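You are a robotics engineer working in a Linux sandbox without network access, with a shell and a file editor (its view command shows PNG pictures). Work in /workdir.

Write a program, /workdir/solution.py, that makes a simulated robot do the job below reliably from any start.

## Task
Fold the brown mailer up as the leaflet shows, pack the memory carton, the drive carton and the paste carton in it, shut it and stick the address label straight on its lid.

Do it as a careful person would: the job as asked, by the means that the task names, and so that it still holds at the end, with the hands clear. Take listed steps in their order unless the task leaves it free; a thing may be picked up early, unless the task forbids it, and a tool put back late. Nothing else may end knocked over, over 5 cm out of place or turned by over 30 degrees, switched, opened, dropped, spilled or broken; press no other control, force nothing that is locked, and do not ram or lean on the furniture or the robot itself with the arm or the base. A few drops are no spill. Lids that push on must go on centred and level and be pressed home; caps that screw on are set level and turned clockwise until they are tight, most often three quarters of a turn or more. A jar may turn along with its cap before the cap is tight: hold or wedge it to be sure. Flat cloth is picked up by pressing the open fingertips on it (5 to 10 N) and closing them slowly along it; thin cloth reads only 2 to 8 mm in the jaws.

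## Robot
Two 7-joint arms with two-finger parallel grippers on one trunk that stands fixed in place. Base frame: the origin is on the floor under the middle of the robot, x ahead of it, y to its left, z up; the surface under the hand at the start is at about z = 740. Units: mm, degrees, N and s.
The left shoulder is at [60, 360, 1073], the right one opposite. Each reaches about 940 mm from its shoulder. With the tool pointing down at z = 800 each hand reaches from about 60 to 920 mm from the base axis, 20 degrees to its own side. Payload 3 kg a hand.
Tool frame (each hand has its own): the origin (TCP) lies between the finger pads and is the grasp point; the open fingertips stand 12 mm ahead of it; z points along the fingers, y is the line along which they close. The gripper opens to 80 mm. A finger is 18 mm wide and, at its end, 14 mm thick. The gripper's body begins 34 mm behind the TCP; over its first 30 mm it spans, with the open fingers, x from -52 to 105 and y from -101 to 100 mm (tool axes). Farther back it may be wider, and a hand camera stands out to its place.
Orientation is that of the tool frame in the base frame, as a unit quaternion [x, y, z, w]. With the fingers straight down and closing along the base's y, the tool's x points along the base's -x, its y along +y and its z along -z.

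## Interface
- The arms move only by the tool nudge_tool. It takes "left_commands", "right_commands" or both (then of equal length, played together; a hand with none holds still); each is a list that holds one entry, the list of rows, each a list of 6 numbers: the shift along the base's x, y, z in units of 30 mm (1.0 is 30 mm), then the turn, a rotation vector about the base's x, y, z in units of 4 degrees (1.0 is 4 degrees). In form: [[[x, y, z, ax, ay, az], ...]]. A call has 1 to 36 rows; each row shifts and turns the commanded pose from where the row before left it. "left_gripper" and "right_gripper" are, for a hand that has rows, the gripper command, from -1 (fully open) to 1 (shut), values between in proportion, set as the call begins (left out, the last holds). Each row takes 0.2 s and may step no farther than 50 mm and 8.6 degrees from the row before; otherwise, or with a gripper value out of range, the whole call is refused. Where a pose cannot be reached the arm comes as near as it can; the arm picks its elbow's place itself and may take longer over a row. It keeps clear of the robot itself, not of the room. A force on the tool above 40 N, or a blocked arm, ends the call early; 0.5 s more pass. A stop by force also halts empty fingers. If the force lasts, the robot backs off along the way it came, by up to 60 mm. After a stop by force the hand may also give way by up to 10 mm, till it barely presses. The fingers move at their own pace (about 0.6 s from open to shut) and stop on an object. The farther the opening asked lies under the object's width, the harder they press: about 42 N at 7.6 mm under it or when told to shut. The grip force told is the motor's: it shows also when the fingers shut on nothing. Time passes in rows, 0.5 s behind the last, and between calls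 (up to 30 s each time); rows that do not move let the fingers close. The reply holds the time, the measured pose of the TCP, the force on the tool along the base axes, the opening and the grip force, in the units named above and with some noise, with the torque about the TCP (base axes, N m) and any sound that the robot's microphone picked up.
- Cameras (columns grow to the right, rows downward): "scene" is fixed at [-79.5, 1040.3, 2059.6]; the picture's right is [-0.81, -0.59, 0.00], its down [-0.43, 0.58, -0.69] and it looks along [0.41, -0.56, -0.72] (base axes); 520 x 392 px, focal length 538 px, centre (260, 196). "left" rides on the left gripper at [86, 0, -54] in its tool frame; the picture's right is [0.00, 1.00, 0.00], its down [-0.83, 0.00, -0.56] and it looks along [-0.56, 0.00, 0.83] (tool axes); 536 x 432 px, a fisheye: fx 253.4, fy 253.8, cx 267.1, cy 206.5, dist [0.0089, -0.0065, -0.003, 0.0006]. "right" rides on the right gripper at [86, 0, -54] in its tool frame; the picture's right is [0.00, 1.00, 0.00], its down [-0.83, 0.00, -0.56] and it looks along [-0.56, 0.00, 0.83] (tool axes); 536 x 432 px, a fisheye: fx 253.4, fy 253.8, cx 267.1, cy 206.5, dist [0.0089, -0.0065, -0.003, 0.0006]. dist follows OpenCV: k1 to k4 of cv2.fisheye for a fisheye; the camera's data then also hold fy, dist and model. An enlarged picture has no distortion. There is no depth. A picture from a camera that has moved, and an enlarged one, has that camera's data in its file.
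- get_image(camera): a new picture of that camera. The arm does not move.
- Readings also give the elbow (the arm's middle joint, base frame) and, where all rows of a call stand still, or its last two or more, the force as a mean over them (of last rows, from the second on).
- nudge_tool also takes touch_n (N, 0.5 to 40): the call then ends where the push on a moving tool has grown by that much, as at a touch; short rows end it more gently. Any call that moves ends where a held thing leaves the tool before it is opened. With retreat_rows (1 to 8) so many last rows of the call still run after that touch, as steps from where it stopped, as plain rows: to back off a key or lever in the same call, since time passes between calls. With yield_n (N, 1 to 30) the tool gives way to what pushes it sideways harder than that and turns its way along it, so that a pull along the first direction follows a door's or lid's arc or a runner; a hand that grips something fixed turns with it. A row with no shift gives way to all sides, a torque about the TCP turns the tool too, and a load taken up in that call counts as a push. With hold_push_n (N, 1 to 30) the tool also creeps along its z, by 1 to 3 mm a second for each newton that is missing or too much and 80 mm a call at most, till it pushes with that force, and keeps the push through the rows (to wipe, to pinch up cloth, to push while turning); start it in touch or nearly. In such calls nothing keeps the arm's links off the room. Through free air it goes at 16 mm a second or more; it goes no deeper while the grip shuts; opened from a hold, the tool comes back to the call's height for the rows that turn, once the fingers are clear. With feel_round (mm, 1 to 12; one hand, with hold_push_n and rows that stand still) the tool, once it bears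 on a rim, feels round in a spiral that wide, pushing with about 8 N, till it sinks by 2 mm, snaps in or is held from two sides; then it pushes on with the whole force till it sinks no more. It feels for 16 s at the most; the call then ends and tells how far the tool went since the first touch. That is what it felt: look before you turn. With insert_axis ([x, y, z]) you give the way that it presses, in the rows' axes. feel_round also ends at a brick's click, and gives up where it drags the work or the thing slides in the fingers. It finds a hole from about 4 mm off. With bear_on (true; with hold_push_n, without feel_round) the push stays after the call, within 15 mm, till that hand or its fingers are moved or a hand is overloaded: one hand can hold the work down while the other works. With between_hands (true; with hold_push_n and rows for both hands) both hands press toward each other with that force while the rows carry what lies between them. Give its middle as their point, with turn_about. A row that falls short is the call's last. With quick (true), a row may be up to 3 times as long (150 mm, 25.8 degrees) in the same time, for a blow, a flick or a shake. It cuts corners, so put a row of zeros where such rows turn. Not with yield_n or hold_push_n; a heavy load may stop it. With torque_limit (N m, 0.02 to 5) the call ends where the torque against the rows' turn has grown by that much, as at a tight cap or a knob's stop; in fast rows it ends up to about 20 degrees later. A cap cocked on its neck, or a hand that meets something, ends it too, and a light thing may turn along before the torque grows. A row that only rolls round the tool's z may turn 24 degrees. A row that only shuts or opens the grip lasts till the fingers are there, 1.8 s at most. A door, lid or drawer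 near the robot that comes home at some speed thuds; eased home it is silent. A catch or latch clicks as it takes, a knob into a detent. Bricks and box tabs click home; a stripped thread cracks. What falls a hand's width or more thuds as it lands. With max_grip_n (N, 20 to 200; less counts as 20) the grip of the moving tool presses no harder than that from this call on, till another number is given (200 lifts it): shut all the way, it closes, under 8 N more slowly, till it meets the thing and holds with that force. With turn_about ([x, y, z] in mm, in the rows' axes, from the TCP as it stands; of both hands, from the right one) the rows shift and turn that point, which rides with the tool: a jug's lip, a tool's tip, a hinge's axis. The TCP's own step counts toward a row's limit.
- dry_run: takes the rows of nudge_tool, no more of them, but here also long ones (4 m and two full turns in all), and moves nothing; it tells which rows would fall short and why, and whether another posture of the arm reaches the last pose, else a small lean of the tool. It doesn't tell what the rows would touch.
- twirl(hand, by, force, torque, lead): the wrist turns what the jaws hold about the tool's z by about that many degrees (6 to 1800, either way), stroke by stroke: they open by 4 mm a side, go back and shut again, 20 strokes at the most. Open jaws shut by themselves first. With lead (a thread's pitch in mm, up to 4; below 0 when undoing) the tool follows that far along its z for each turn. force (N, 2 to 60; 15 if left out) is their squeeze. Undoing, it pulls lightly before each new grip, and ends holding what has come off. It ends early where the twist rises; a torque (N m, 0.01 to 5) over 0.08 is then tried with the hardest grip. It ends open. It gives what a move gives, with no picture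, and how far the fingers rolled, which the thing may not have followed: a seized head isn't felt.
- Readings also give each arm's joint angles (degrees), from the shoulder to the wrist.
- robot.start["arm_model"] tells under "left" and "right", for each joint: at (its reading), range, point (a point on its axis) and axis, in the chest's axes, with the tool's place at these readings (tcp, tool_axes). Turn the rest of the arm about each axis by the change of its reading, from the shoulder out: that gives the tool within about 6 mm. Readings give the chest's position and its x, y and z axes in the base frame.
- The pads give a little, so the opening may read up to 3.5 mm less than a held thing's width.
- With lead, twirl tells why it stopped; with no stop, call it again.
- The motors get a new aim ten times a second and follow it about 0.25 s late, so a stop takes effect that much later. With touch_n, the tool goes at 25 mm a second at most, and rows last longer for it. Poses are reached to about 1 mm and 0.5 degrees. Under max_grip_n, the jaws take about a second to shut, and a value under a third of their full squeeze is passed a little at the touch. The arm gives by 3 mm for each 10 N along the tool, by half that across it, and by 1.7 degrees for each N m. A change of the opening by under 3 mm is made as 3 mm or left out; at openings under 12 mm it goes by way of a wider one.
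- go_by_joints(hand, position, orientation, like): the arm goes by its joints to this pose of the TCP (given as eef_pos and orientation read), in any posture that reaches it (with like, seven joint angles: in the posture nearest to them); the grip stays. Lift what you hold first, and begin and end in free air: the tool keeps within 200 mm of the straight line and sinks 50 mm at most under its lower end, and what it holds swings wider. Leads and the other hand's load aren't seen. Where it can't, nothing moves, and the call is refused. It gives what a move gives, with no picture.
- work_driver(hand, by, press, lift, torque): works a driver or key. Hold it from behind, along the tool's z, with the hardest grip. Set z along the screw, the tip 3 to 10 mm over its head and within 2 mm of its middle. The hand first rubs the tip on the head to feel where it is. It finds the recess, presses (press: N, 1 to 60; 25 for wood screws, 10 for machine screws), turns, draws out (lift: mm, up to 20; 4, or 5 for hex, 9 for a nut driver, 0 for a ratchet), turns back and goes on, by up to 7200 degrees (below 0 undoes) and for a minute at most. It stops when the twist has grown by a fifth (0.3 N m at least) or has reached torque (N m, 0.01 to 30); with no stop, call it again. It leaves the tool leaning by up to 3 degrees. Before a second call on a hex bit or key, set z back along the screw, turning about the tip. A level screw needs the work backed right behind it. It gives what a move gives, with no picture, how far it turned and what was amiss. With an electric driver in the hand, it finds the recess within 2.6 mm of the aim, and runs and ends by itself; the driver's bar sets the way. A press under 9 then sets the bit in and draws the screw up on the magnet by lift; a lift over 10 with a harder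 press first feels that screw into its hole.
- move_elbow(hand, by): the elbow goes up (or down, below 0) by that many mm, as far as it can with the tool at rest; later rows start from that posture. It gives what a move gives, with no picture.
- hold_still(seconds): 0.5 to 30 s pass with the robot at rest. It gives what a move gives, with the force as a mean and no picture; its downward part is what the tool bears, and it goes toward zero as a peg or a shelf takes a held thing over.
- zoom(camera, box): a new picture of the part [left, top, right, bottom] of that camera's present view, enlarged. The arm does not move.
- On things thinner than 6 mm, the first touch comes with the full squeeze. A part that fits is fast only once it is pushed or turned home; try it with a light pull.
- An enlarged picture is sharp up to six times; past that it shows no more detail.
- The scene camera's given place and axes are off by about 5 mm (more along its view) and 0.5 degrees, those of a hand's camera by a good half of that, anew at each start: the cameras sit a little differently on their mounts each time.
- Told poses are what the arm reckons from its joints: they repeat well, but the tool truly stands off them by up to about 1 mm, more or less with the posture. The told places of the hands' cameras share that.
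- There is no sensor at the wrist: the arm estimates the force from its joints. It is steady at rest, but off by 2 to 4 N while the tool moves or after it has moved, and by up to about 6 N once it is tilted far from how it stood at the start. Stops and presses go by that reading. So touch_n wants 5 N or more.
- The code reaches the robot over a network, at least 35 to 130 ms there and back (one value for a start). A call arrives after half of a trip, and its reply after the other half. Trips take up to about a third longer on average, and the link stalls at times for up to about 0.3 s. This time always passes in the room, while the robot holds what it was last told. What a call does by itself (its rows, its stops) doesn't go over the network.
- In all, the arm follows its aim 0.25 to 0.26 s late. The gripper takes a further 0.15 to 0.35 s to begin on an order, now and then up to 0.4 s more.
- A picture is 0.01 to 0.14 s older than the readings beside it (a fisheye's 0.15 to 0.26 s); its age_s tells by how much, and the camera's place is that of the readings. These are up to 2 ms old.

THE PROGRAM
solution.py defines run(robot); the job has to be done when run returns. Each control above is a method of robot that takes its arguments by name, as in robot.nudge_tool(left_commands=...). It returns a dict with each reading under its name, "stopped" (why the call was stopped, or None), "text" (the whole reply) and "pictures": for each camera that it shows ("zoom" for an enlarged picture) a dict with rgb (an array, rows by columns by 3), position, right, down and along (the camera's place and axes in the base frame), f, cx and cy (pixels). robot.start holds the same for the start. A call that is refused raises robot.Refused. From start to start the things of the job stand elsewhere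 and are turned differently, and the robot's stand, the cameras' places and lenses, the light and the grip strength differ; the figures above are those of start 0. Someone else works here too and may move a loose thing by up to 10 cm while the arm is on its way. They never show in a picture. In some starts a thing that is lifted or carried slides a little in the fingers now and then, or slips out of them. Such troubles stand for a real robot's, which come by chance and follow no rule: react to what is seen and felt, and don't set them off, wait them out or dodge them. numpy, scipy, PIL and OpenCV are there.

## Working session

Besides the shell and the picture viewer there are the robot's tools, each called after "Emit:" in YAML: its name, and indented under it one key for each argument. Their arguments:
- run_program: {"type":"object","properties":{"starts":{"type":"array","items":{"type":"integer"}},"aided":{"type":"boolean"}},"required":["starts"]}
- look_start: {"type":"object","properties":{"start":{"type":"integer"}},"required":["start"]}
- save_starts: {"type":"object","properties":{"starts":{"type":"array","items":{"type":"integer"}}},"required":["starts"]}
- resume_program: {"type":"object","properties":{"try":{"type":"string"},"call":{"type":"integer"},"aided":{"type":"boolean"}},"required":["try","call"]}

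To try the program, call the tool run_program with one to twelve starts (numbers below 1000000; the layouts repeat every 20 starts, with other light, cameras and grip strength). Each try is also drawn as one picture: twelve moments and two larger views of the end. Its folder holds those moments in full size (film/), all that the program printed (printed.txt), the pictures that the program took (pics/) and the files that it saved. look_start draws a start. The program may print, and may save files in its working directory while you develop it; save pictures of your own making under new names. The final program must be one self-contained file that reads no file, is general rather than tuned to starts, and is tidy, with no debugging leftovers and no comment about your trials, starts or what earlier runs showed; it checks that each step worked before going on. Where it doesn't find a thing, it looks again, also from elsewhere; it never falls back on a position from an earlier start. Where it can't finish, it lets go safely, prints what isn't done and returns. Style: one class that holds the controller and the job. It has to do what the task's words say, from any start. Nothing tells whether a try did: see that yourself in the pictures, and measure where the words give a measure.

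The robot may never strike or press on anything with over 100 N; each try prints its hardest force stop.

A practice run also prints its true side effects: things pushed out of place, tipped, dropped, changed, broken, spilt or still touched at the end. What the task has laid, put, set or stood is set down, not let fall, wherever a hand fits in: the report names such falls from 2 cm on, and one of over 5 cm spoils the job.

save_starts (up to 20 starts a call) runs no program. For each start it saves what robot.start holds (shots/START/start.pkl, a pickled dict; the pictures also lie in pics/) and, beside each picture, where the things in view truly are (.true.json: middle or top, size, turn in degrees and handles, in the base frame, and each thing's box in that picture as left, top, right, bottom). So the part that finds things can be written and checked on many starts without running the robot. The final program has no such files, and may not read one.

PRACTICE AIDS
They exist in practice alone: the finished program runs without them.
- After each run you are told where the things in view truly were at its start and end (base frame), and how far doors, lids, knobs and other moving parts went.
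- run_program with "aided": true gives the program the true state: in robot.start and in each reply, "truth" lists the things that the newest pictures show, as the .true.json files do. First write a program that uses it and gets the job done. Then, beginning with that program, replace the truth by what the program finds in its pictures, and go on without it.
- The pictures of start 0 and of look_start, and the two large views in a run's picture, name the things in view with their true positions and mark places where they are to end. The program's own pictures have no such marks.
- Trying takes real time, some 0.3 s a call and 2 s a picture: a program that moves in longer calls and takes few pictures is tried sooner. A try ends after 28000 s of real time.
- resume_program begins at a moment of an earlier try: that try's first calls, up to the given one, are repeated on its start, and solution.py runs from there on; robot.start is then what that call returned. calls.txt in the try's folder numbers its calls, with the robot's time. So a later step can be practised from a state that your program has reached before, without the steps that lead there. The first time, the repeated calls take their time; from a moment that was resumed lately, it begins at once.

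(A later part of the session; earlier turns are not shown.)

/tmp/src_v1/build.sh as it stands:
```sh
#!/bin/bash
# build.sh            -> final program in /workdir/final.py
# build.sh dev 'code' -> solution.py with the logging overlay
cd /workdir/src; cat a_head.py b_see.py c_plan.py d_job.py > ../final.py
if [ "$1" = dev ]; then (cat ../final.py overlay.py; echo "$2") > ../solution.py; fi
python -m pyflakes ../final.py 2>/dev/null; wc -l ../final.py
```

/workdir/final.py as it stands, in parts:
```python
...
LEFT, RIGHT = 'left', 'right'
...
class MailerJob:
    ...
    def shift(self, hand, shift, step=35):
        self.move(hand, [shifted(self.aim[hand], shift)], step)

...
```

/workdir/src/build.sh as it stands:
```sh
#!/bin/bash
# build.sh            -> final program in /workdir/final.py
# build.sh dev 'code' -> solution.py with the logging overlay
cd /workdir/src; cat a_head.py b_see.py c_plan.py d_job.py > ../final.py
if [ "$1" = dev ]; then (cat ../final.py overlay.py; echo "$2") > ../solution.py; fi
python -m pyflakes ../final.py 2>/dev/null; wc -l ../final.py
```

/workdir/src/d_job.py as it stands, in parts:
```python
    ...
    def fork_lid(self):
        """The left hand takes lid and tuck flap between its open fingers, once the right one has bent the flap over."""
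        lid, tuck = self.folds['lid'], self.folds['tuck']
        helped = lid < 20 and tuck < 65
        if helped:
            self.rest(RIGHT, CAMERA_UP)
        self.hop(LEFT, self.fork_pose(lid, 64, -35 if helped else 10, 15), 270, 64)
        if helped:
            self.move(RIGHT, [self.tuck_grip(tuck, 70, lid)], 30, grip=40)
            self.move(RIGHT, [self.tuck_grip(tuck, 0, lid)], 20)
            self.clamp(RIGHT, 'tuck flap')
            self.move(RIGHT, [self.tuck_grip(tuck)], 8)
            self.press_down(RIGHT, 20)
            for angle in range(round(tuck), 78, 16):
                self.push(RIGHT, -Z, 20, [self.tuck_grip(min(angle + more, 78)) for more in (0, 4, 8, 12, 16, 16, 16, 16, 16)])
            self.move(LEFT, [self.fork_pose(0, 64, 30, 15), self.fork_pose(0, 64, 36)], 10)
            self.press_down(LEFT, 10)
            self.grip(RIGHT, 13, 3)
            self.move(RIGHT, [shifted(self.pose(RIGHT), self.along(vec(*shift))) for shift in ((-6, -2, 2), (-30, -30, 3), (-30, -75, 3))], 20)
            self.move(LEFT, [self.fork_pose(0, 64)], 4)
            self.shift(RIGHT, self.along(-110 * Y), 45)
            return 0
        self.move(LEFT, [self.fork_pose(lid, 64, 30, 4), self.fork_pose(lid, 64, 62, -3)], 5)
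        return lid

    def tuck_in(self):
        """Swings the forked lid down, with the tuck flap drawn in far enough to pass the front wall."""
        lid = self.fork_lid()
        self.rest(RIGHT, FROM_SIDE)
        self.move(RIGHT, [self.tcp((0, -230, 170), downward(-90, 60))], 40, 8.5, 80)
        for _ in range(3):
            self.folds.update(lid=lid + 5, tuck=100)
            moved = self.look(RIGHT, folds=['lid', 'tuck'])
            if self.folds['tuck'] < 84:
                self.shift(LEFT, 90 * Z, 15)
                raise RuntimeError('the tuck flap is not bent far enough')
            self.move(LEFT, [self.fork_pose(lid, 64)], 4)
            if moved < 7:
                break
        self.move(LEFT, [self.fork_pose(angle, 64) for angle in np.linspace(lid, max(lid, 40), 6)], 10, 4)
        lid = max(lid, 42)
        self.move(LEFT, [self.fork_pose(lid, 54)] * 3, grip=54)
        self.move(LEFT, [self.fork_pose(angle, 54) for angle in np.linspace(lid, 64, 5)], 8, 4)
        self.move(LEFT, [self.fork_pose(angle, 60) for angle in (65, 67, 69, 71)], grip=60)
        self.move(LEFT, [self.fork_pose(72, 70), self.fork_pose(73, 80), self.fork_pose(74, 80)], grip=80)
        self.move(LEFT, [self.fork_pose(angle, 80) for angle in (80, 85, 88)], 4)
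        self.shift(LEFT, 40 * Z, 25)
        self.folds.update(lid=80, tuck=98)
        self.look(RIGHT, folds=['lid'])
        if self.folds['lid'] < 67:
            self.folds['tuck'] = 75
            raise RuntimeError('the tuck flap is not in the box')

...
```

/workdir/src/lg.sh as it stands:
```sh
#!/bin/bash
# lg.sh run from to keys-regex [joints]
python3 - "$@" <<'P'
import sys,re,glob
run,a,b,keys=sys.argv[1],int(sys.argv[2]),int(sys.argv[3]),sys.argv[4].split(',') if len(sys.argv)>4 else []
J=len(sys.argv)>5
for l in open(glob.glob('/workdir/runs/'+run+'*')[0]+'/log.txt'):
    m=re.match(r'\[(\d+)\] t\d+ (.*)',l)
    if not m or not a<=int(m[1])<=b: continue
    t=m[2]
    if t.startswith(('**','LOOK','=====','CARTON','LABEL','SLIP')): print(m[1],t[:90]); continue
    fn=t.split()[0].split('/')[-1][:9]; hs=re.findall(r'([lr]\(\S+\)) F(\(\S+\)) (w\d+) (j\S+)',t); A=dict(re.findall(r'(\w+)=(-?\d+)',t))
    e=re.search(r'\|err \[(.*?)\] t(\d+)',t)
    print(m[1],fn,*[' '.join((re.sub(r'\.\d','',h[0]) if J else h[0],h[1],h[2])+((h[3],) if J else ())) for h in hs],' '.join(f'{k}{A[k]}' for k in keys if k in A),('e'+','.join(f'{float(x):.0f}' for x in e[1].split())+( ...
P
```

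Emit:
resume_program:
  try: "082_start174"
  call: 489
  aided: true

```text
start 174: the program ran to its end; ended at 852 s after 65 calls; force stops 0; side effects: none; picture: runs/089_start174/film.png
truly, at the start (base frame, mm): brown mailer middle [451.0, 35.0, 741.0], turned -82.0 degrees; memory carton middle [798.0, -246.0, 748.0], turned 85.0 degrees; brown mailer inside top [455.0, 36.0, 743.0], turned -82.0 degrees; drive carton middle [484.0, -247.0, 748.0], turned 158.0 degrees; paste carton middle [646.0, -228.0, 748.0], turned -40.0 degrees; address label middle [600.0, 312.0, 815.0], turned -72.0 degrees; brown mailer left back ear middle [522.0, 167.0, 741.0], turned to 0.0 degrees (shut 90.0, open 0.0); brown mailer left outer wall middle [432.0, 166.0, 741.0], turned to -0.0 degrees (shut 90.0, open 0.0); brown mailer left wall top middle [427.0, 203.0, 741.0], turned to 0.0 degrees (shut 90.0, open 0.0); brown mailer left lid wing middle [613.0, 172.0, 741.0], turned to 0.0 degrees (shut 90.0, open 0.0); brown mailer left inner wall middle [422.0, 240.0, 741.0], turned to 0.0 degrees (shut 90.0, open 0.0); brown mailer back wall middle [541.0, 48.0, 741.0], turned to -0.0 degrees (shut 90.0, open 0.0); label feeder middle [639.0, 325.0, 777.0], turned -72.0 degrees; brown mailer lid middle [629.0, 61.0, 741.0], turned to -0.0 degrees (shut 90.0, open 0.0); brown mailer left front ear middle [346.0, 141.0, 741.0], turned to -0.0 degrees (shut 90.0, open 0.0); brown mailer front wall middle [362.0, 22.0, 741.0], turned to -0.0 degrees (shut 90.0, open 0.0)
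truly, at the end (base frame, mm): address label middle [600.0, 312.0, 815.0], turned -72.0 degrees; brown mailer right wall top middle [517.0, -112.0, 810.0], turned to 86.8 degrees (shut 90.0, open 0.0); brown mailer left wall top middle [486.0, 76.0, 810.0], turned to 86.9 degrees (shut 90.0, open 0.0); brown mailer right outer wall middle [517.0, -115.0, 776.0], turned to 89.6 degrees (shut 90.0, open 0.0); brown mailer left outer wall middle [486.0, 80.0, 776.0], turned to 89.6 degrees (shut 90.0, open 0.0); brown mailer right lid wing middle [517.0, -104.0, 782.0], turned to 89.1 degrees (shut 90.0, open 0.0); brown mailer right inner wall middle [516.0, -108.0, 776.0], turned to 92.5 degrees (shut 90.0, open 0.0); brown mailer left inner wall middle [487.0, 73.0, 776.0], turned to 92.5 degrees (shut 90.0, open 0.0); label feeder middle [639.0, 325.0, 777.0], turned -72.0 degrees; brown mailer lid middle [502.0, -18.0, 807.0], turned to 91.3 degrees (shut 90.0, open 0.0); brown mailer front wall middle [445.0, -27.0, 775.0], turned to 89.3 degrees (shut 90.0, open 0.0)
truly, parts that move: brown mailer left back ear turns from 90 (shut) to 0 (open) degrees: 0 at the start, 0 to 0 on the way, 0 at the end; brown mailer left outer wall turns from 90 (shut) to 0 (open) degrees: -0 at the start, -0 to 89.6 on the way, 89.6 at the end; brown mailer left wall top turns from 90 (shut) to 0 (open) degrees: 0 at the start, 0 to 87.3 on the way, 86.9 at the end; brown mailer left lid wing turns from 90 (shut) to 0 (open) degrees: 0 at the start, 0 to 89.1 on the way, 89.1 at the end; brown mailer left inner wall turns from 90 (shut) to 0 (open) degrees: 0 at the start, 0 to 92.5 on the way, 92.5 at the end; brown mailer back wall turns from 90 (shut) to 0 (open) degrees: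 -0 at the start, -0 to 91.1 on the way, 91.1 at the end; brown mailer lid turns from 90 (shut) to 0 (open) degrees: -0 at the start, -0 to 91.4 on the way, 91.3 at the end; brown mailer left front ear turns from 90 (shut) to 0 (open) degrees: -0 at the start, -0 to 89.5 on the way, 89.5 at the end
554 calls, 4 notes
```

```bash
cd /workdir; src/lg.sh 089_start174 499 590 L,TF,e | grep -v 'rest\|swing'
```

```text
499 ** JUMP brown mailer [52.  6.  7.]
499 push r(12.6,-80.0,194.7) (-0,-2,3) w3 L13 TF55 e-53,-6,-1 t8 
500 ** JUMP brown mailer [-32.  -3.  -4.]
500 fork_lid l(49.6,14.5,176.4) (7,-0,1) w64 L7 TF65 e-21,-3,-4 t4 
501 push l(50.2,14.2,171.0) (5,-0,8) w65 L9 TF65 e-19,1,-4 t2 
502 grip r(12.2,-80.0,194.5) (-2,-1,2) w13 L12 TF56 e-17,-2,-4 
503 fork_lid r(-17.9,-154.9,198.4) (2,-1,3) w13 L13 TF54 e-16,-1,-3 
504 fork_lid l(46.9,12.9,153.3) (1,-1,9) w66 L16 TF84 e-16,-1,-3 
505 fork_lid r(-18.4,-264.8,198.3) (2,0,3) w13 L16 TF84 e-16,-1,-3 
508 tuck_in r(0.2,-229.6,169.5) (1,-1,4) w80 L15 TF88 e-15,-1,-3 
510 LOOK ('right',) [0.91, 0.97] moved 17.9 err [ 0.6  0.6 -1.2] lid 17/15 tuck 84/88
511 tuck_in l(29.7,13.1,240.0) (1,-0,-3) w63 L5 TF51 e7,-0,-3 
511 ** FAIL shut the lid the tuck flap is not bent far enough
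512 let_go l(29.8,13.2,239.8) (1,-1,-3) w80 L5 TF51 e7,-0,-3 
513 let_go l(79.8,12.4,278.4) (1,-1,-1) w80 L5 TF51 e7,-0,-3 
513 ** SHORT recover/let_go left hand out of reach, approached as far as the arm can: ro
514 let_go r(-21.7,-229.1,169.8) (-0,-1,4) w80 L5 TF51 e7,-0,-3 
515 let_go r(-23.2,-298.5,210.2) (0,0,4) w80 L5 TF51 e7,-0,-3 
520 hop l(-25.0,254.1,229.1) (0,-1,2) w80 L5 TF51 e7,-0,-3 
521 hop r(-25.2,-253.9,229.9) (-2,-2,3) w80 L5 TF51 e7,-0,-3 
525 LOOK ('left', 'right') [0.87, 0.94] moved 13.0 err [-1.   0.1  0.4] lid 8/5 tuck 84/51
526 hop l(-1.5,254.6,282.0) (-1,-2,-1) w80 L5 TF51 e-1,0,0 
527 hop l(44.3,13.5,281.2) (-0,1,0) w63 L5 TF51 e-1,0,0 
528 hop l(44.6,14.2,200.2) (-0,-1,0) w63 L5 TF51 e-1,0,0 
529 fork_lid l(33.9,13.5,147.8) (-1,-0,5) w64 L10 TF106 e-1,0,0 
532 tuck_in r(0.6,-230.7,169.8) (0,-2,4) w80 L10 TF107 e0,0,0 
534 LOOK ('right',) [0.98, 0.97] moved 5.0 err [ 2.4  0.3 -1.4] lid 15/10 tuck 103/107
535 tuck_in l(36.0,13.7,147.7) (-2,0,3) w64 L8 TF110 e1,0,-1 
536 tuck_in l(-1.9,13.7,126.1) (1,-2,6) w64 L35 TF112 e2,0,-1 
537 tuck_in l(1.2,13.7,123.0) (-0,-2,5) w53 L34 TF129 e5,0,-1 
538 tuck_in l(-15.1,13.3,100.1) (1,-6,7) w54 L56 TF129 e5,0,-1 
539 tuck_in l(-19.9,13.8,95.8) (-1,-1,8) w61 L63 TF119 e5,0,-1 
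540 tuck_in l(-29.7,14.3,93.6) (2,-2,5) w80 L67 TF105 e7,0,-0 
541 tuck_in l(-31.8,14.2,85.3) (-1,-3,5) w80 L85 TF95 e8,0,-0 
542 tuck_in l(-31.1,13.8,123.6) (-0,-3,-1) w80 L85 TF95 e8,0,-0 
544 LOOK ('right',) [0.94, 0.97] moved 11.2 err [-1.  -0.2  0.8] lid 96/85
545 hop l(-32.9,0.2,128.9) (-1,-1,2) w0 L85 TF95 e-1,-0,1 
546 shut_lid l(-32.3,-0.5,87.6) (-1,-1,3) w0 L86 TF93 e-2,-0,1 
547 push l(-32.4,-0.5,79.2) (-2,4,17) w0 L91 TF88 e-2,-0,1 
548 shut_lid l(-32.1,0.0,158.9) (1,-2,-3) w0 L91 TF88 e-2,-0,1 
549 hop l(-25.5,255.7,179.5) (0,-3,-0) w0 L91 e-2,-0,1 
550 hop r(-24.2,-254.1,179.9) (-2,-1,1) w80 L91 e-2,-0,1 
554 LOOK ('left', 'right') [0.97, 0.97] moved 2.5 err [-1.1 -0.4 -0.3] lid 92/91
554 ===== stick the label on
554 END L91 e-1,-0,-0 
```

```bash
cd /workdir; python3 - <<'P'
s=open('/workdir/src/d_job.py').read()
s=s.replace("helped = lid < 20 and tuck < 65","helped = lid < 20 and tuck < 35")
s=s.replace("""                self.shift(LEFT, 90 * Z, 15)
                raise""","""                self.shift(LEFT, 90 * Z, 15)
                self.folds.update(lid=lid + 6, tuck=52)
                raise""")
open('/workdir/src/d_job.py','w').write(s)
P
src/build.sh dev 'Dev.override=False'; cat /tmp/pl.py | head -30; timeout 550 python3 /tmp/pl.py 2>&1 | cut -c1-170
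```

```text
1641 ../final.py
import sys; sys.path[:0]=['/workdir','/workdir/dev']
import final as F, numpy as np, pickle, time
np.set_printoptions(precision=0,suppress=True,linewidth=220)
W=pickle.load(open('/workdir/src/worlds.pkl','rb'))
class Rb: start=pickle.load(open('/workdir/shots/14/start.pkl','rb'))
for s in (map(int,sys.argv[1:]) if len(sys.argv)>1 else sorted(W)):
    j=F.MailerJob(Rb); j.__dict__.update(W[s]); t=time.time()
    d=lambda p:int(np.linalg.norm(p[:2]-F.SHOULDER['right']))
    try:
        r,parks,c=j.plan()
        print(s,j.place,'->',r[-1],f'c{c:.0f} edge{j.near_edge:.0f},{j.right_edge:.0f}',' '.join(f"{n[0]}{d(p)}"+(f">{d(parks[n])}{parks[n]}" if n in parks else '') for n,p in j.cartons.items()),f'{time.time()-t:.0f}s',flush=True)
    except RuntimeError as e: print(s,e)
0 [460. 103.   4.] -> [480.  10.  -0.] c3 edge310,-259 m489>353[ 380. -210.   90.] d616 p662>730[ 760. -150.  150.] 4s
1 [388. 141.  -3.] -> [450.  30.   5.] c4 edge261,-262 m334>331[ 350. -200.  120.] d622 p544>526[ 570. -230.    0.] 3s
2 [509.  30. -12.] -> [470.   0.  -5.] c0 edge310,-359 m339 d539 p676 4s
3 [384.  80. -30.] -> [410. -30.   0.] c25 edge261,-309 m398>498[ 550. -270.    0.] d526>273[ 310. -250.  120.] p631 4s
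4 [517. 129.  -4.] -> [480.  40.  -0.] c2 edge359,-308 m464>383[ 430. -260.  150.] d544 p705 3s
5 [457.   0.  23.] -> [410. -20.   0.] c16 edge260,-311 m281>496[ 550. -280.    0.] d381>605[ 660. -280.    0.] p663>275[ 320. -270.  150.] 4s
6 [476. -10.  22.] -> [460.  50.   0.] c0 edge359,-362 m711 d391 p633 3s
7 [536. 128.   3.] -> [510. 140.   5.] c3 edge412,-259 m467 d815>763[770. -80. 120.] p661 3s
8 [ 343. -110.   -1.] -> [ 420. -100.   -0.] c14 edge262,-410 m368>629[ 680. -250.   90.] d486>500[ 560. -330.   90.] p608 4s
9 [430. 127.  28.] -> [420.  60.  -5.] c11 edge325,-261 m362>572[ 610. -200.  150.] d477>452[ 490. -220.    0.] p662>650[ 660. -110.   60.] 4s
10 [411.  53.  18.] -> [440.  40.   0.] c3 edge311,-313 m334>328[ 370. -250.  150.] d648 p532 4s
11 [428.  93.  10.] -> [490.  40.  -0.] c0 edge310,-308 m354 d526 p686 3s
12 [427. 105.   1.] -> [430.  30.   0.] c5 edge325,-262 m733 d557>540[ 570. -180.    0.] p366>638[ 670. -170.   90.] 4s
13 [569. -69. 130.] -> [480. -30.  -5.] c4 edge310,-360 m434>327[ 380. -290.  150.] d694 p556 3s
14 [451.  36.   8.] -> [480. -30.   0.] c2 edge359,-309 m750 d438>347[ 390. -250.   90.] p602 4s
15 [480.  71.  -2.] -> [470.  20.   0.] c3 edge317,-306 m400>347[ 390. -250.  120.] d589 p629>695[ 750. -270.    0.] 3s
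16 [463.  51.  11.] -> [480.  50.   5.] c0 edge352,-258 m399 d779 p615 4s
17 [495. -39.  12.] -> [440. -30.   5.] c2 edge312,-410 m313 d415 p611 4s
18 [386. 242.   2.] -> [400. 100.  -5.] c26 edge261,-208 m382>332[ 290. -120.   90.] d553>523[ 530. -130.  120.] p657>429[ 450. -180.    0.] 4s
19 [566.  58. -14.] -> [490.  70.   5.] c0 edge358,-359 m421 d613 p770 3s
```

Emit:
run_program:
  starts: [180,181,184,185,188,190,191,192,195,196,197,199]
  aided: true

```text
start 180: the program ran to its end; ended at 982 s after 622 calls; force stops 3, the hardest at 40 N; side effects: parcel label is still touched; parcel flap is still touched; picture: runs/090_start180/film.png
truly, at the start (base frame, mm): brown mailer middle [460.0, 102.0, 741.0], turned -86.0 degrees; memory carton middle [522.0, -199.0, 748.0], turned -25.0 degrees; brown mailer inside top [464.0, 103.0, 743.0], turned -86.0 degrees; drive carton middle [653.0, -192.0, 748.0], turned -8.0 degrees; paste carton middle [651.0, -66.0, 748.0], turned -176.0 degrees; address label middle [608.0, 362.0, 815.0], turned -102.0 degrees; brown mailer left outer wall middle [451.0, 235.0, 741.0], turned to -0.0 degrees (shut 90.0, open 0.0); brown mailer left back ear middle [541.0, 228.0, 741.0], turned to 0.0 degrees (shut 90.0, open 0.0); brown mailer left wall top middle [448.0, 272.0, 741.0], turned to 0.0 degrees (shut 90.0, open 0.0); brown mailer back wall middle [550.0, 108.0, 741.0], turned to -0.0 degrees (shut 90.0, open 0.0); brown mailer left front ear middle [363.0, 216.0, 741.0], turned to -0.0 degrees (shut 90.0, open 0.0); brown mailer left inner wall middle [446.0, 309.0, 741.0], turned to 0.0 degrees (shut 90.0, open 0.0); brown mailer front wall middle [370.0, 96.0, 741.0], turned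 to 0.0 degrees (shut 90.0, open 0.0); brown mailer left lid wing middle [631.0, 226.0, 741.0], turned to 0.0 degrees (shut 90.0, open 0.0); brown mailer lid middle [639.0, 114.0, 741.0], turned to -0.0 degrees (shut 90.0, open 0.0); brown mailer right inner wall middle [473.0, -104.0, 741.0], turned to 0.0 degrees (shut 90.0, open 0.0)
truly, at the end (base frame, mm): memory carton middle [610.0, 79.0, 751.0], turned -172.0 degrees; paste carton middle [615.0, 25.0, 751.0], turned -170.0 degrees; address label middle [609.0, 8.0, 876.0], turned -81.0 degrees; brown mailer tuck flap middle [543.0, 17.0, 881.0], turned to 8.9 degrees (shut 90.0, open 0.0); brown mailer lid middle [616.0, 30.0, 839.0], turned to 56.5 degrees (shut 90.0, open 0.0); brown mailer right lid wing middle [617.0, -59.0, 818.0], turned to 88.5 degrees (shut 90.0, open 0.0); brown mailer right wall top middle [623.0, -66.0, 810.0], turned to 87.7 degrees (shut 90.0, open 0.0); brown mailer front wall middle [551.0, 19.0, 775.0], turned to 89.6 degrees (shut 90.0, open 0.0); brown mailer left lid wing middle [588.0, 114.0, 818.0], turned to 89.0 degrees (shut 90.0, open 0.0); brown mailer right inner wall middle [622.0, -62.0, 776.0], turned to 91.7 degrees (shut 90.0, open 0.0); brown mailer left wall top middle [591.0, 122.0, 810.0], turned to 89.4 degrees (shut 90.0, open 0.0); brown mailer right front ear middle [592.0, -71.0, 774.0], turned to 89.5 degrees (shut 90.0, open 0.0); brown mailer back wall middle [662.0, 38.0, 776.0], turned to 90.7 degrees (shut 90.0, open 0.0); brown mailer right outer wall middle [623.0, -69.0, 776.0], turned to 89.6 degrees (shut 90.0, open 0.0); brown mailer left inner wall middle [591.0, 118.0, 776.0], turned to 90.0 degrees (shut 90.0, open 0.0); brown mailer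 left outer wall middle [590.0, 125.0, 776.0], turned to 89.6 degrees (shut 90.0, open 0.0)
truly, parts that move: brown mailer left outer wall turns from 90 (shut) to 0 (open) degrees: -0 at the start, -2.9 to 90.4 on the way, 89.6 at the end; brown mailer left back ear turns from 90 (shut) to 0 (open) degrees: 0 at the start, 0 to 150.2 on the way, 89.5 at the end; brown mailer left wall top turns from 90 (shut) to 0 (open) degrees: 0 at the start, -0.5 to 98.3 on the way, 89.4 at the end; brown mailer back wall turns from 90 (shut) to 0 (open) degrees: -0 at the start, -0 to 91.1 on the way, 90.7 at the end; brown mailer left front ear turns from 90 (shut) to 0 (open) degrees: -0 at the start, -23.4 to 153.5 on the way, 89.5 at the end; brown mailer left inner wall turns from 90 (shut) to 0 (open) degrees: 0 at the start, 0 to 110.2 on the way, 90 at the end; brown mailer front wall turns from 90 (shut) to 0 (open) degrees: 0 at the start, 0 to 155.9 on the way, 89.6 at the end; brown mailer left lid wing turns from 90 (shut) to 0 (open) degrees: 0 at the start, -0.1 to 160 on the way, 89 at the end
622 calls, 24 notes

start 181: the program ran to its end; ended at 1068 s after 689 calls; force stops 1, the hardest at 40 N; side effects: parcel label is still touched; parcel flap is still touched; picture: runs/090_start181/film.png
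truly, at the start (base frame, mm): brown mailer middle [388.0, 141.0, 741.0], turned -93.0 degrees; memory carton middle [341.0, -175.0, 748.0], turned 82.0 degrees; brown mailer inside top [392.0, 141.0, 743.0], turned -93.0 degrees; drive carton middle [653.0, -170.0, 748.0], turned 151.0 degrees; paste carton middle [535.0, -92.0, 748.0], turned 71.0 degrees; address label middle [647.0, 339.0, 815.0], turned -105.0 degrees; label feeder middle [686.0, 328.0, 777.0], turned -105.0 degrees; brown mailer right inner wall middle [376.0, -65.0, 741.0], turned to 0.0 degrees (shut 90.0, open 0.0); brown mailer left lid wing middle [573.0, 243.0, 741.0], turned to 0.0 degrees (shut 90.0, open 0.0); brown mailer left back ear middle [483.0, 256.0, 741.0], turned to 0.0 degrees (shut 90.0, open 0.0); brown mailer right lid wing middle [561.0, 19.0, 741.0], turned to 0.0 degrees (shut 90.0, open 0.0); brown mailer right back ear middle [470.0, 16.0, 741.0], turned to 0.0 degrees (shut 90.0, open 0.0); brown mailer right wall top middle [378.0, -29.0, 741.0], turned to 0.0 degrees (shut 90.0, open 0.0); brown mailer lid middle [567.0, 131.0, 741.0], turned to -0.0 degrees (shut 90.0, open 0.0); brown mailer left wall top middle [397.0, 311.0, 741.0], turned to 0.0 degrees (shut 90.0, open 0.0); brown mailer left outer wall middle [395.0, 273.0, 741.0], turned to -0.0 degrees (shut 90.0, open 0.0)
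truly, at the end (base frame, mm): brown mailer middle [586.0, 22.0, 741.0], turned -68.0 degrees; memory carton middle [576.0, 74.0, 751.0], turned 21.0 degrees; brown mailer inside top [590.0, 24.0, 743.0], turned -68.0 degrees; paste carton middle [592.0, 20.0, 751.0], turned 22.0 degrees; address label middle [594.0, 5.0, 867.0], turned -70.0 degrees; brown mailer tuck flap middle [528.0, -1.0, 884.0], turned to 3.2 degrees (shut 90.0, open 0.0); brown mailer lid middle [595.0, 26.0, 839.0], turned to 56.7 degrees (shut 90.0, open 0.0); brown mailer right lid wing middle [615.0, -61.0, 818.0], turned to 88.6 degrees (shut 90.0, open 0.0); brown mailer right wall top middle [621.0, -66.0, 810.0], turned to 85.8 degrees (shut 90.0, open 0.0); brown mailer front wall middle [533.0, 1.0, 775.0], turned to 89.7 degrees (shut 90.0, open 0.0); brown mailer left lid wing middle [550.0, 102.0, 818.0], turned to 89.2 degrees (shut 90.0, open 0.0); brown mailer left wall top middle [551.0, 111.0, 810.0], turned to 86.8 degrees (shut 90.0, open 0.0); brown mailer right outer wall middle [623.0, -69.0, 776.0], turned to 89.6 degrees (shut 90.0, open 0.0); brown mailer back wall middle [638.0, 43.0, 776.0], turned to 90.6 degrees (shut 90.0, open 0.0); brown mailer left inner wall middle [552.0, 107.0, 776.0], turned to 92.6 degrees (shut 90.0, open 0.0); brown mailer left outer wall middle [550.0, 114.0, 776.0], turned to 89.6 degrees (shut 90.0, open 0.0)
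truly, parts that move: brown mailer right inner wall turns from 90 (shut) to 0 (open) degrees: 0 at the start, -0.1 to 136.8 on the way, 93.5 at the end; brown mailer left lid wing turns from 90 (shut) to 0 (open) degrees: 0 at the start, -0.7 to 160.4 on the way, 89.2 at the end; brown mailer left back ear turns from 90 (shut) to 0 (open) degrees: 0 at the start, 0 to 149.2 on the way, 89.5 at the end; brown mailer right lid wing turns from 90 (shut) to 0 (open) degrees: 0 at the start, -29.5 to 159.2 on the way, 88.6 at the end; brown mailer right back ear turns from 90 (shut) to 0 (open) degrees: 0 at the start, -0.1 to 149.1 on the way, 89.5 at the end; brown mailer right wall top turns from 90 (shut) to 0 (open) degrees: 0 at the start, 0 to 89.1 on the way, 85.8 at the end; brown mailer lid turns from 90 (shut) to 0 (open) degrees: -0 at the start, -2.5 to 88.2 on the way, 56.7 at the end; brown mailer left wall top turns from 90 (shut) to 0 (open) degrees: 0 at the start, -0.5 to 89 on the way, 86.8 at the end
689 calls, 28 notes

start 184: the program ran to its end; ended at 872 s after 547 calls; force stops 0; side effects: none; picture: runs/090_start184/film.png
truly, at the start (base frame, mm): brown mailer middle [518.0, 129.0, 741.0], turned -94.0 degrees; memory carton middle [495.0, -195.0, 748.0], turned 144.0 degrees; brown mailer inside top [522.0, 129.0, 743.0], turned -94.0 degrees; drive carton middle [592.0, -245.0, 748.0], turned -99.0 degrees; paste carton middle [736.0, -165.0, 748.0], turned -42.0 degrees; address label middle [687.0, 332.0, 815.0], turned -97.0 degrees; brown mailer right inner wall middle [503.0, -77.0, 741.0], turned to 0.0 degrees (shut 90.0, open 0.0); brown mailer left outer wall middle [528.0, 261.0, 741.0], turned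 to -0.0 degrees (shut 90.0, open 0.0); brown mailer left front ear middle [438.0, 256.0, 741.0], turned to -0.0 degrees (shut 90.0, open 0.0); brown mailer left wall top middle [530.0, 299.0, 741.0], turned to 0.0 degrees (shut 90.0, open 0.0); brown mailer right wall top middle [505.0, -40.0, 741.0], turned to 0.0 degrees (shut 90.0, open 0.0); brown mailer front wall middle [428.0, 136.0, 741.0], turned to 0.0 degrees (shut 90.0, open 0.0); brown mailer left back ear middle [616.0, 242.0, 741.0], turned to 0.0 degrees (shut 90.0, open 0.0); brown mailer left inner wall middle [533.0, 335.0, 741.0], turned to 0.0 degrees (shut 90.0, open 0.0); brown mailer back wall middle [608.0, 122.0, 741.0], turned to -0.0 degrees (shut 90.0, open 0.0); brown mailer right outer wall middle [508.0, -3.0, 741.0], turned to -0.0 degrees (shut 90.0, open 0.0)
truly, at the end (base frame, mm): brown mailer middle [568.0, -14.0, 741.0], turned -73.0 degrees; memory carton middle [566.0, 30.0, 751.0], turned 17.0 degrees; drive carton middle [585.0, -58.0, 751.0], turned -161.0 degrees; paste carton middle [577.0, -18.0, 751.0], turned -162.0 degrees; address label middle [687.0, 332.0, 815.0], turned -97.0 degrees; label feeder middle [727.0, 327.0, 777.0], turned -97.0 degrees; brown mailer right lid wing middle [592.0, -99.0, 830.0], turned to 88.2 degrees (shut 90.0, open 0.0); brown mailer right wall top middle [596.0, -105.0, 810.0], turned to 85.6 degrees (shut 90.0, open 0.0); blue memory module middle [672.0, 505.0, 753.0], turned -90.0 degrees; brown mailer tuck flap middle [522.0, -28.0, 905.0], turned to 5.7 degrees (shut 90.0, open 0.0); brown mailer left lid wing middle [540.0, 69.0, 830.0], turned to 88.7 degrees (shut 90.0, open 0.0); brown mailer right front ear middle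 [566.0, -114.0, 774.0], turned to 89.5 degrees (shut 90.0, open 0.0); brown mailer left wall top middle [539.0, 77.0, 810.0], turned to 88.9 degrees (shut 90.0, open 0.0); brown mailer right outer wall middle [597.0, -108.0, 776.0], turned to 89.6 degrees (shut 90.0, open 0.0); brown mailer right inner wall middle [595.0, -101.0, 777.0], turned to 93.8 degrees (shut 90.0, open 0.0); red wireless card middle [729.0, 512.0, 753.0], turned -90.0 degrees
truly, parts that move: brown mailer right inner wall turns from 90 (shut) to 0 (open) degrees: 0 at the start, 0 to 137 on the way, 93.8 at the end; brown mailer left outer wall turns from 90 (shut) to 0 (open) degrees: -0 at the start, -1.6 to 90.4 on the way, 89.6 at the end; brown mailer left front ear turns from 90 (shut) to 0 (open) degrees: -0 at the start, -40.6 to 155.1 on the way, 89.5 at the end; brown mailer left wall top turns from 90 (shut) to 0 (open) degrees: 0 at the start, -0.5 to 97.3 on the way, 88.9 at the end; brown mailer right wall top turns from 90 (shut) to 0 (open) degrees: 0 at the start, -0.1 to 88.9 on the way, 85.6 at the end; brown mailer front wall turns from 90 (shut) to 0 (open) degrees: 0 at the start, 0 to 152.1 on the way, 89.6 at the end; brown mailer left back ear turns from 90 (shut) to 0 (open) degrees: 0 at the start, -0.1 to 149.4 on the way, 89.5 at the end; brown mailer left inner wall turns from 90 (shut) to 0 (open) degrees: 0 at the start, 0 to 110.6 on the way, 90.5 at the end
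547 calls, 9 notes

start 185: the program ran to its end; ended at 1094 s after 686 calls; force stops 1, the hardest at 40 N; side effects: none; picture: runs/090_start185/film.png
truly, at the start (base frame, mm): brown mailer middle [457.0, 1.0, 741.0], turned -67.0 degrees; memory carton middle [296.0, -202.0, 748.0], turned -76.0 degrees; brown mailer inside top [461.0, 2.0, 743.0], turned -67.0 degrees; drive carton middle [434.0, -275.0, 748.0], turned 169.0 degrees; paste carton middle [679.0, -125.0, 748.0], turned -44.0 degrees; address label middle [501.0, 359.0, 815.0], turned -75.0 degrees; brown mailer left lid wing middle [578.0, 174.0, 741.0], turned to 0.0 degrees (shut 90.0, open 0.0); brown mailer left back ear middle [492.0, 146.0, 741.0], turned to 0.0 degrees (shut 90.0, open 0.0); brown mailer lid middle [622.0, 71.0, 741.0], turned to -0.0 degrees (shut 90.0, open 0.0); brown mailer back wall middle [540.0, 36.0, 741.0], turned to -0.0 degrees (shut 90.0, open 0.0); brown mailer tuck flap middle [701.0, 104.0, 741.0], turned to -0.0 degrees (shut 90.0, open 0.0); label feeder middle [541.0, 369.0, 777.0], turned -75.0 degrees; brown mailer left outer wall middle [405.0, 123.0, 741.0], turned to -0.0 degrees (shut 90.0, open 0.0); brown mailer left wall top middle [390.0, 157.0, 741.0], turned to 0.0 degrees (shut 90.0, open 0.0); brown mailer left inner wall middle [376.0, 191.0, 741.0], turned to 0.0 degrees (shut 90.0, open 0.0); brown mailer right lid wing middle [666.0, -32.0, 741.0], turned to 0.0 degrees (shut 90.0, open 0.0)
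truly, at the end (base frame, mm): brown mailer middle [466.0, -52.0, 741.0], turned -72.0 degrees; memory carton middle [460.0, 3.0, 751.0], turned -164.0 degrees; address label middle [461.0, -76.0, 857.0], turned -73.0 degrees; label feeder middle [541.0, 374.0, 777.0], turned -77.0 degrees; brown mailer right lid wing middle [490.0, -136.0, 819.0], turned to 88.8 degrees (shut 90.0, open 0.0); brown mailer right wall top middle [496.0, -142.0, 810.0], turned to 85.5 degrees (shut 90.0, open 0.0); blue memory module middle [572.0, 505.0, 753.0], turned -90.0 degrees; red wireless card middle [629.0, 512.0, 753.0], turned -90.0 degrees; brown mailer right outer wall middle [497.0, -145.0, 776.0], turned to 89.6 degrees (shut 90.0, open 0.0); brown mailer right front ear middle [466.0, -152.0, 774.0], turned to 89.5 degrees (shut 90.0, open 0.0); brown mailer right inner wall middle [495.0, -139.0, 777.0], turned to 93.9 degrees (shut 90.0, open 0.0); brown mailer tuck flap middle [408.0, -71.0, 887.0], turned to 0.0 degrees (shut 90.0, open 0.0); purple usb board middle [686.0, 494.0, 755.0], turned -90.0 degrees; card rest middle [632.0, 552.0, 745.0], turned -90.0 degrees; brown mailer lid middle [475.0, -49.0, 840.0], turned to 55.3 degrees (shut 90.0, open 0.0); yellow clock cell middle [686.0, 552.0, 753.0], turned -90.0 degrees
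truly, parts that move: brown mailer left lid wing turns from 90 (shut) to 0 (open) degrees: 0 at the start, -1.5 to 159.4 on the way, 89.1 at the end; brown mailer left back ear turns from 90 (shut) to 0 (open) degrees: 0 at the start, 0 to 148.4 on the way, 89.5 at the end; brown mailer lid turns from 90 (shut) to 0 (open) degrees: -0 at the start, -2.8 to 88.5 on the way, 55.3 at the end; brown mailer back wall turns from 90 (shut) to 0 (open) degrees: -0 at the start, -0 to 91.1 on the way, 91 at the end; brown mailer tuck flap turns from 90 (shut) to 0 (open) degrees: -0 at the start, -4.8 to 11.1 on the way, 0 at the end; brown mailer left outer wall turns from 90 (shut) to 0 (open) degrees: -0 at the start, -1.9 to 90.5 on the way, 89.6 at the end; brown mailer left wall top turns from 90 (shut) to 0 (open) degrees: 0 at the start, -0.5 to 88.7 on the way, 86.7 at the end; brown mailer left inner wall turns from 90 (shut) to 0 (open) degrees: 0 at the start, 0 to 136.1 on the way, 92.6 at the end
686 calls, 25 notes

start 188: the program ran to its end; ended at 981 s after 627 calls; force stops 0; side effects: none; picture: runs/090_start188/film.png
truly, at the start (base frame, mm): brown mailer middle [343.0, -110.0, 741.0], turned -91.0 degrees; memory carton middle [429.0, -339.0, 748.0], turned -124.0 degrees; brown mailer inside top [347.0, -110.0, 743.0], turned -91.0 degrees; drive carton middle [545.0, -325.0, 748.0], turned -30.0 degrees; paste carton middle [668.0, -336.0, 748.0], turned -167.0 degrees; address label middle [511.0, 262.0, 815.0], turned -87.0 degrees; brown mailer right inner wall middle [340.0, -316.0, 741.0], turned to 0.0 degrees (shut 90.0, open 0.0); brown mailer right wall top middle [340.0, -279.0, 741.0], turned to 0.0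 degrees (shut 90.0, open 0.0); brown mailer left lid wing middle [524.0, 0.0, 741.0], turned to 0.0 degrees (shut 90.0, open 0.0); brown mailer right back ear middle [430.0, -231.0, 741.0], turned to 0.0 degrees (shut 90.0, open 0.0); brown mailer tuck flap middle [607.0, -113.0, 741.0], turned to -0.0 degrees (shut 90.0, open 0.0); brown mailer right outer wall middle [341.0, -242.0, 741.0], turned to -0.0 degrees (shut 90.0, open 0.0); leaflet middle [872.0, -58.0, 873.0], turned -88.0 degrees; brown mailer right lid wing middle [520.0, -224.0, 741.0], turned to 0.0 degrees (shut 90.0, open 0.0); brown mailer lid middle [522.0, -112.0, 741.0], turned to -0.0 degrees (shut 90.0, open 0.0); brown mailer left back ear middle [434.0, 9.0, 741.0], turned to 0.0 degrees (shut 90.0, open 0.0)
truly, at the end (base frame, mm): brown mailer middle [641.0, -47.0, 741.0], turned -87.0 degrees; memory carton middle [650.0, 1.0, 751.0], turned -177.0 degrees; drive carton middle [648.0, -98.0, 751.0], turned -177.0 degrees; paste carton middle [644.0, -54.0, 751.0], turned -177.0 degrees; address label middle [518.0, 298.0, 815.0], turned -96.0 degrees; label feeder middle [558.0, 294.0, 777.0], turned -96.0 degrees; blue memory module middle [572.0, 405.0, 753.0], turned -90.0 degrees; red wireless card middle [629.0, 412.0, 753.0], turned -90.0 degrees; blue memory module middle [572.0, 499.0, 753.0], turned -90.0 degrees; purple usb board middle [686.0, 394.0, 755.0], turned -90.0 degrees; card rest middle [632.0, 452.0, 745.0], turned -90.0 degrees; brown mailer right lid wing middle [641.0, -135.0, 820.0], turned to 88.4 degrees (shut 90.0, open 0.0); black storage card middle [629.0, 502.0, 753.0], turned -90.0 degrees; brown mailer right wall top middle [646.0, -142.0, 810.0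], turned to 86.6 degrees (shut 90.0, open 0.0); yellow clock cell middle [686.0, 452.0, 753.0], turned -90.0 degrees; brown mailer tuck flap middle [578.0, -50.0, 882.0], turned to 16.0 degrees (shut 90.0, open 0.0)
truly, parts that move: brown mailer right inner wall turns from 90 (shut) to 0 (open) degrees: 0 at the start, -0.1 to 136.6 on the way, 92.8 at the end; brown mailer right wall top turns from 90 (shut) to 0 (open) degrees: 0 at the start, -0.1 to 89.4 on the way, 86.6 at the end; brown mailer left lid wing turns from 90 (shut) to 0 (open) degrees: 0 at the start, -1.1 to 160 on the way, 89.1 at the end; brown mailer right back ear turns from 90 (shut) to 0 (open) degrees: 0 at the start, -0.1 to 150.1 on the way, 89.5 at the end; brown mailer tuck flap turns from 90 (shut) to 0 (open) degrees: -0 at the start, -0.3 to 42.4 on the way, 16 at the end; brown mailer right outer wall turns from 90 (shut) to 0 (open) degrees: -0 at the start, -0 to 90.5 on the way, 89.6 at the end; brown mailer right lid wing turns from 90 (shut) to 0 (open) degrees: 0 at the start, -31.3 to 157 on the way, 88.4 at the end; brown mailer lid turns from 90 (shut) to 0 (open) degrees: -0 at the start, -2.7 to 88.1 on the way, 54.1 at the end
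627 calls, 15 notes

start 190: the program ran to its end; ended at 928 s after 583 calls; force stops 0; side effects: none; picture: runs/090_start190/film.png
truly, at the start (base frame, mm): brown mailer middle [411.0, 53.0, 741.0], turned -72.0 degrees; memory carton middle [357.0, -206.0, 748.0], turned -11.0 degrees; brown mailer inside top [415.0, 54.0, 743.0], turned -72.0 degrees; drive carton middle [680.0, -171.0, 748.0], turned 90.0 degrees; paste carton middle [574.0, -221.0, 748.0], turned 108.0 degrees; address label middle [618.0, 322.0, 815.0], turned -56.0 degrees; label feeder middle [651.0, 345.0, 777.0], turned -56.0 degrees; brown mailer right inner wall middle [476.0, -144.0, 741.0], turned to 0.0 degrees (shut 90.0, open 0.0); brown mailer left lid wing middle [547.0, 215.0, 741.0], turned to 0.0 degrees (shut 90.0, open 0.0); brown mailer right wall top middle [464.0, -109.0, 741.0], turned to 0.0 degrees (shut 90.0, open 0.0); brown mailer tuck flap middle [663.0, 135.0, 741.0], turned to -0.0 degrees (shut 90.0, open 0.0); brown mailer lid middle [582.0, 109.0, 741.0], turned to -0.0 degrees (shut 90.0, open 0.0); brown mailer right outer wall middle [453.0, -73.0, 741.0], turned to -0.0 degrees (shut 90.0, open 0.0); brown mailer right back ear middle [534.0, -34.0, 741.0], turned to 0.0 degrees (shut 90.0, open 0.0); brown mailer left back ear middle [459.0, 194.0, 741.0], turned to 0.0 degrees (shut 90.0, open 0.0); brown mailer right lid wing middle [617.0, 2.0, 741.0], turned to 0.0 degrees (shut 90.0, open 0.0)
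truly, at the end (base frame, mm): brown mailer middle [592.0, 13.0, 741.0], turned -81.0 degrees; memory carton middle [597.0, 59.0, 751.0], turned 8.0 degrees; drive carton middle [605.0, -33.0, 751.0], turned 10.0 degrees; paste carton middle [601.0, 14.0, 751.0], turned 9.0 degrees; address label middle [618.0, 322.0, 815.0], turned -56.0 degrees; label feeder middle [651.0, 345.0, 777.0], turned -56.0 degrees; blue memory module middle [572.0, 505.0, 753.0], turned -90.0 degrees; red wireless card middle [629.0, 512.0, 753.0], turned -90.0 degrees; brown mailer left lid wing middle [575.0, 99.0, 819.0], turned to 89.7 degrees (shut 90.0, open 0.0); brown mailer left wall top middle [578.0, 107.0, 810.0], turned to 86.8 degrees (shut 90.0, open 0.0); purple usb board middle [686.0, 494.0, 755.0], turned -90.0 degrees; brown mailer left outer wall middle [577.0, 110.0, 776.0], turned to 89.6 degrees (shut 90.0, open 0.0); brown mailer right lid wing middle [602.0, -74.0, 819.0], turned to 88.5 degrees (shut 90.0, open 0.0); brown mailer right wall top middle [607.0, -81.0, 810.0], turned to 85.4 degrees (shut 90.0, open 0.0); card rest middle [632.0, 552.0, 745.0], turned -90.0 degrees; brown mailer left inner wall middle [578.0, 103.0, 776.0], turned to 92.6 degrees (shut 90.0, open 0.0)
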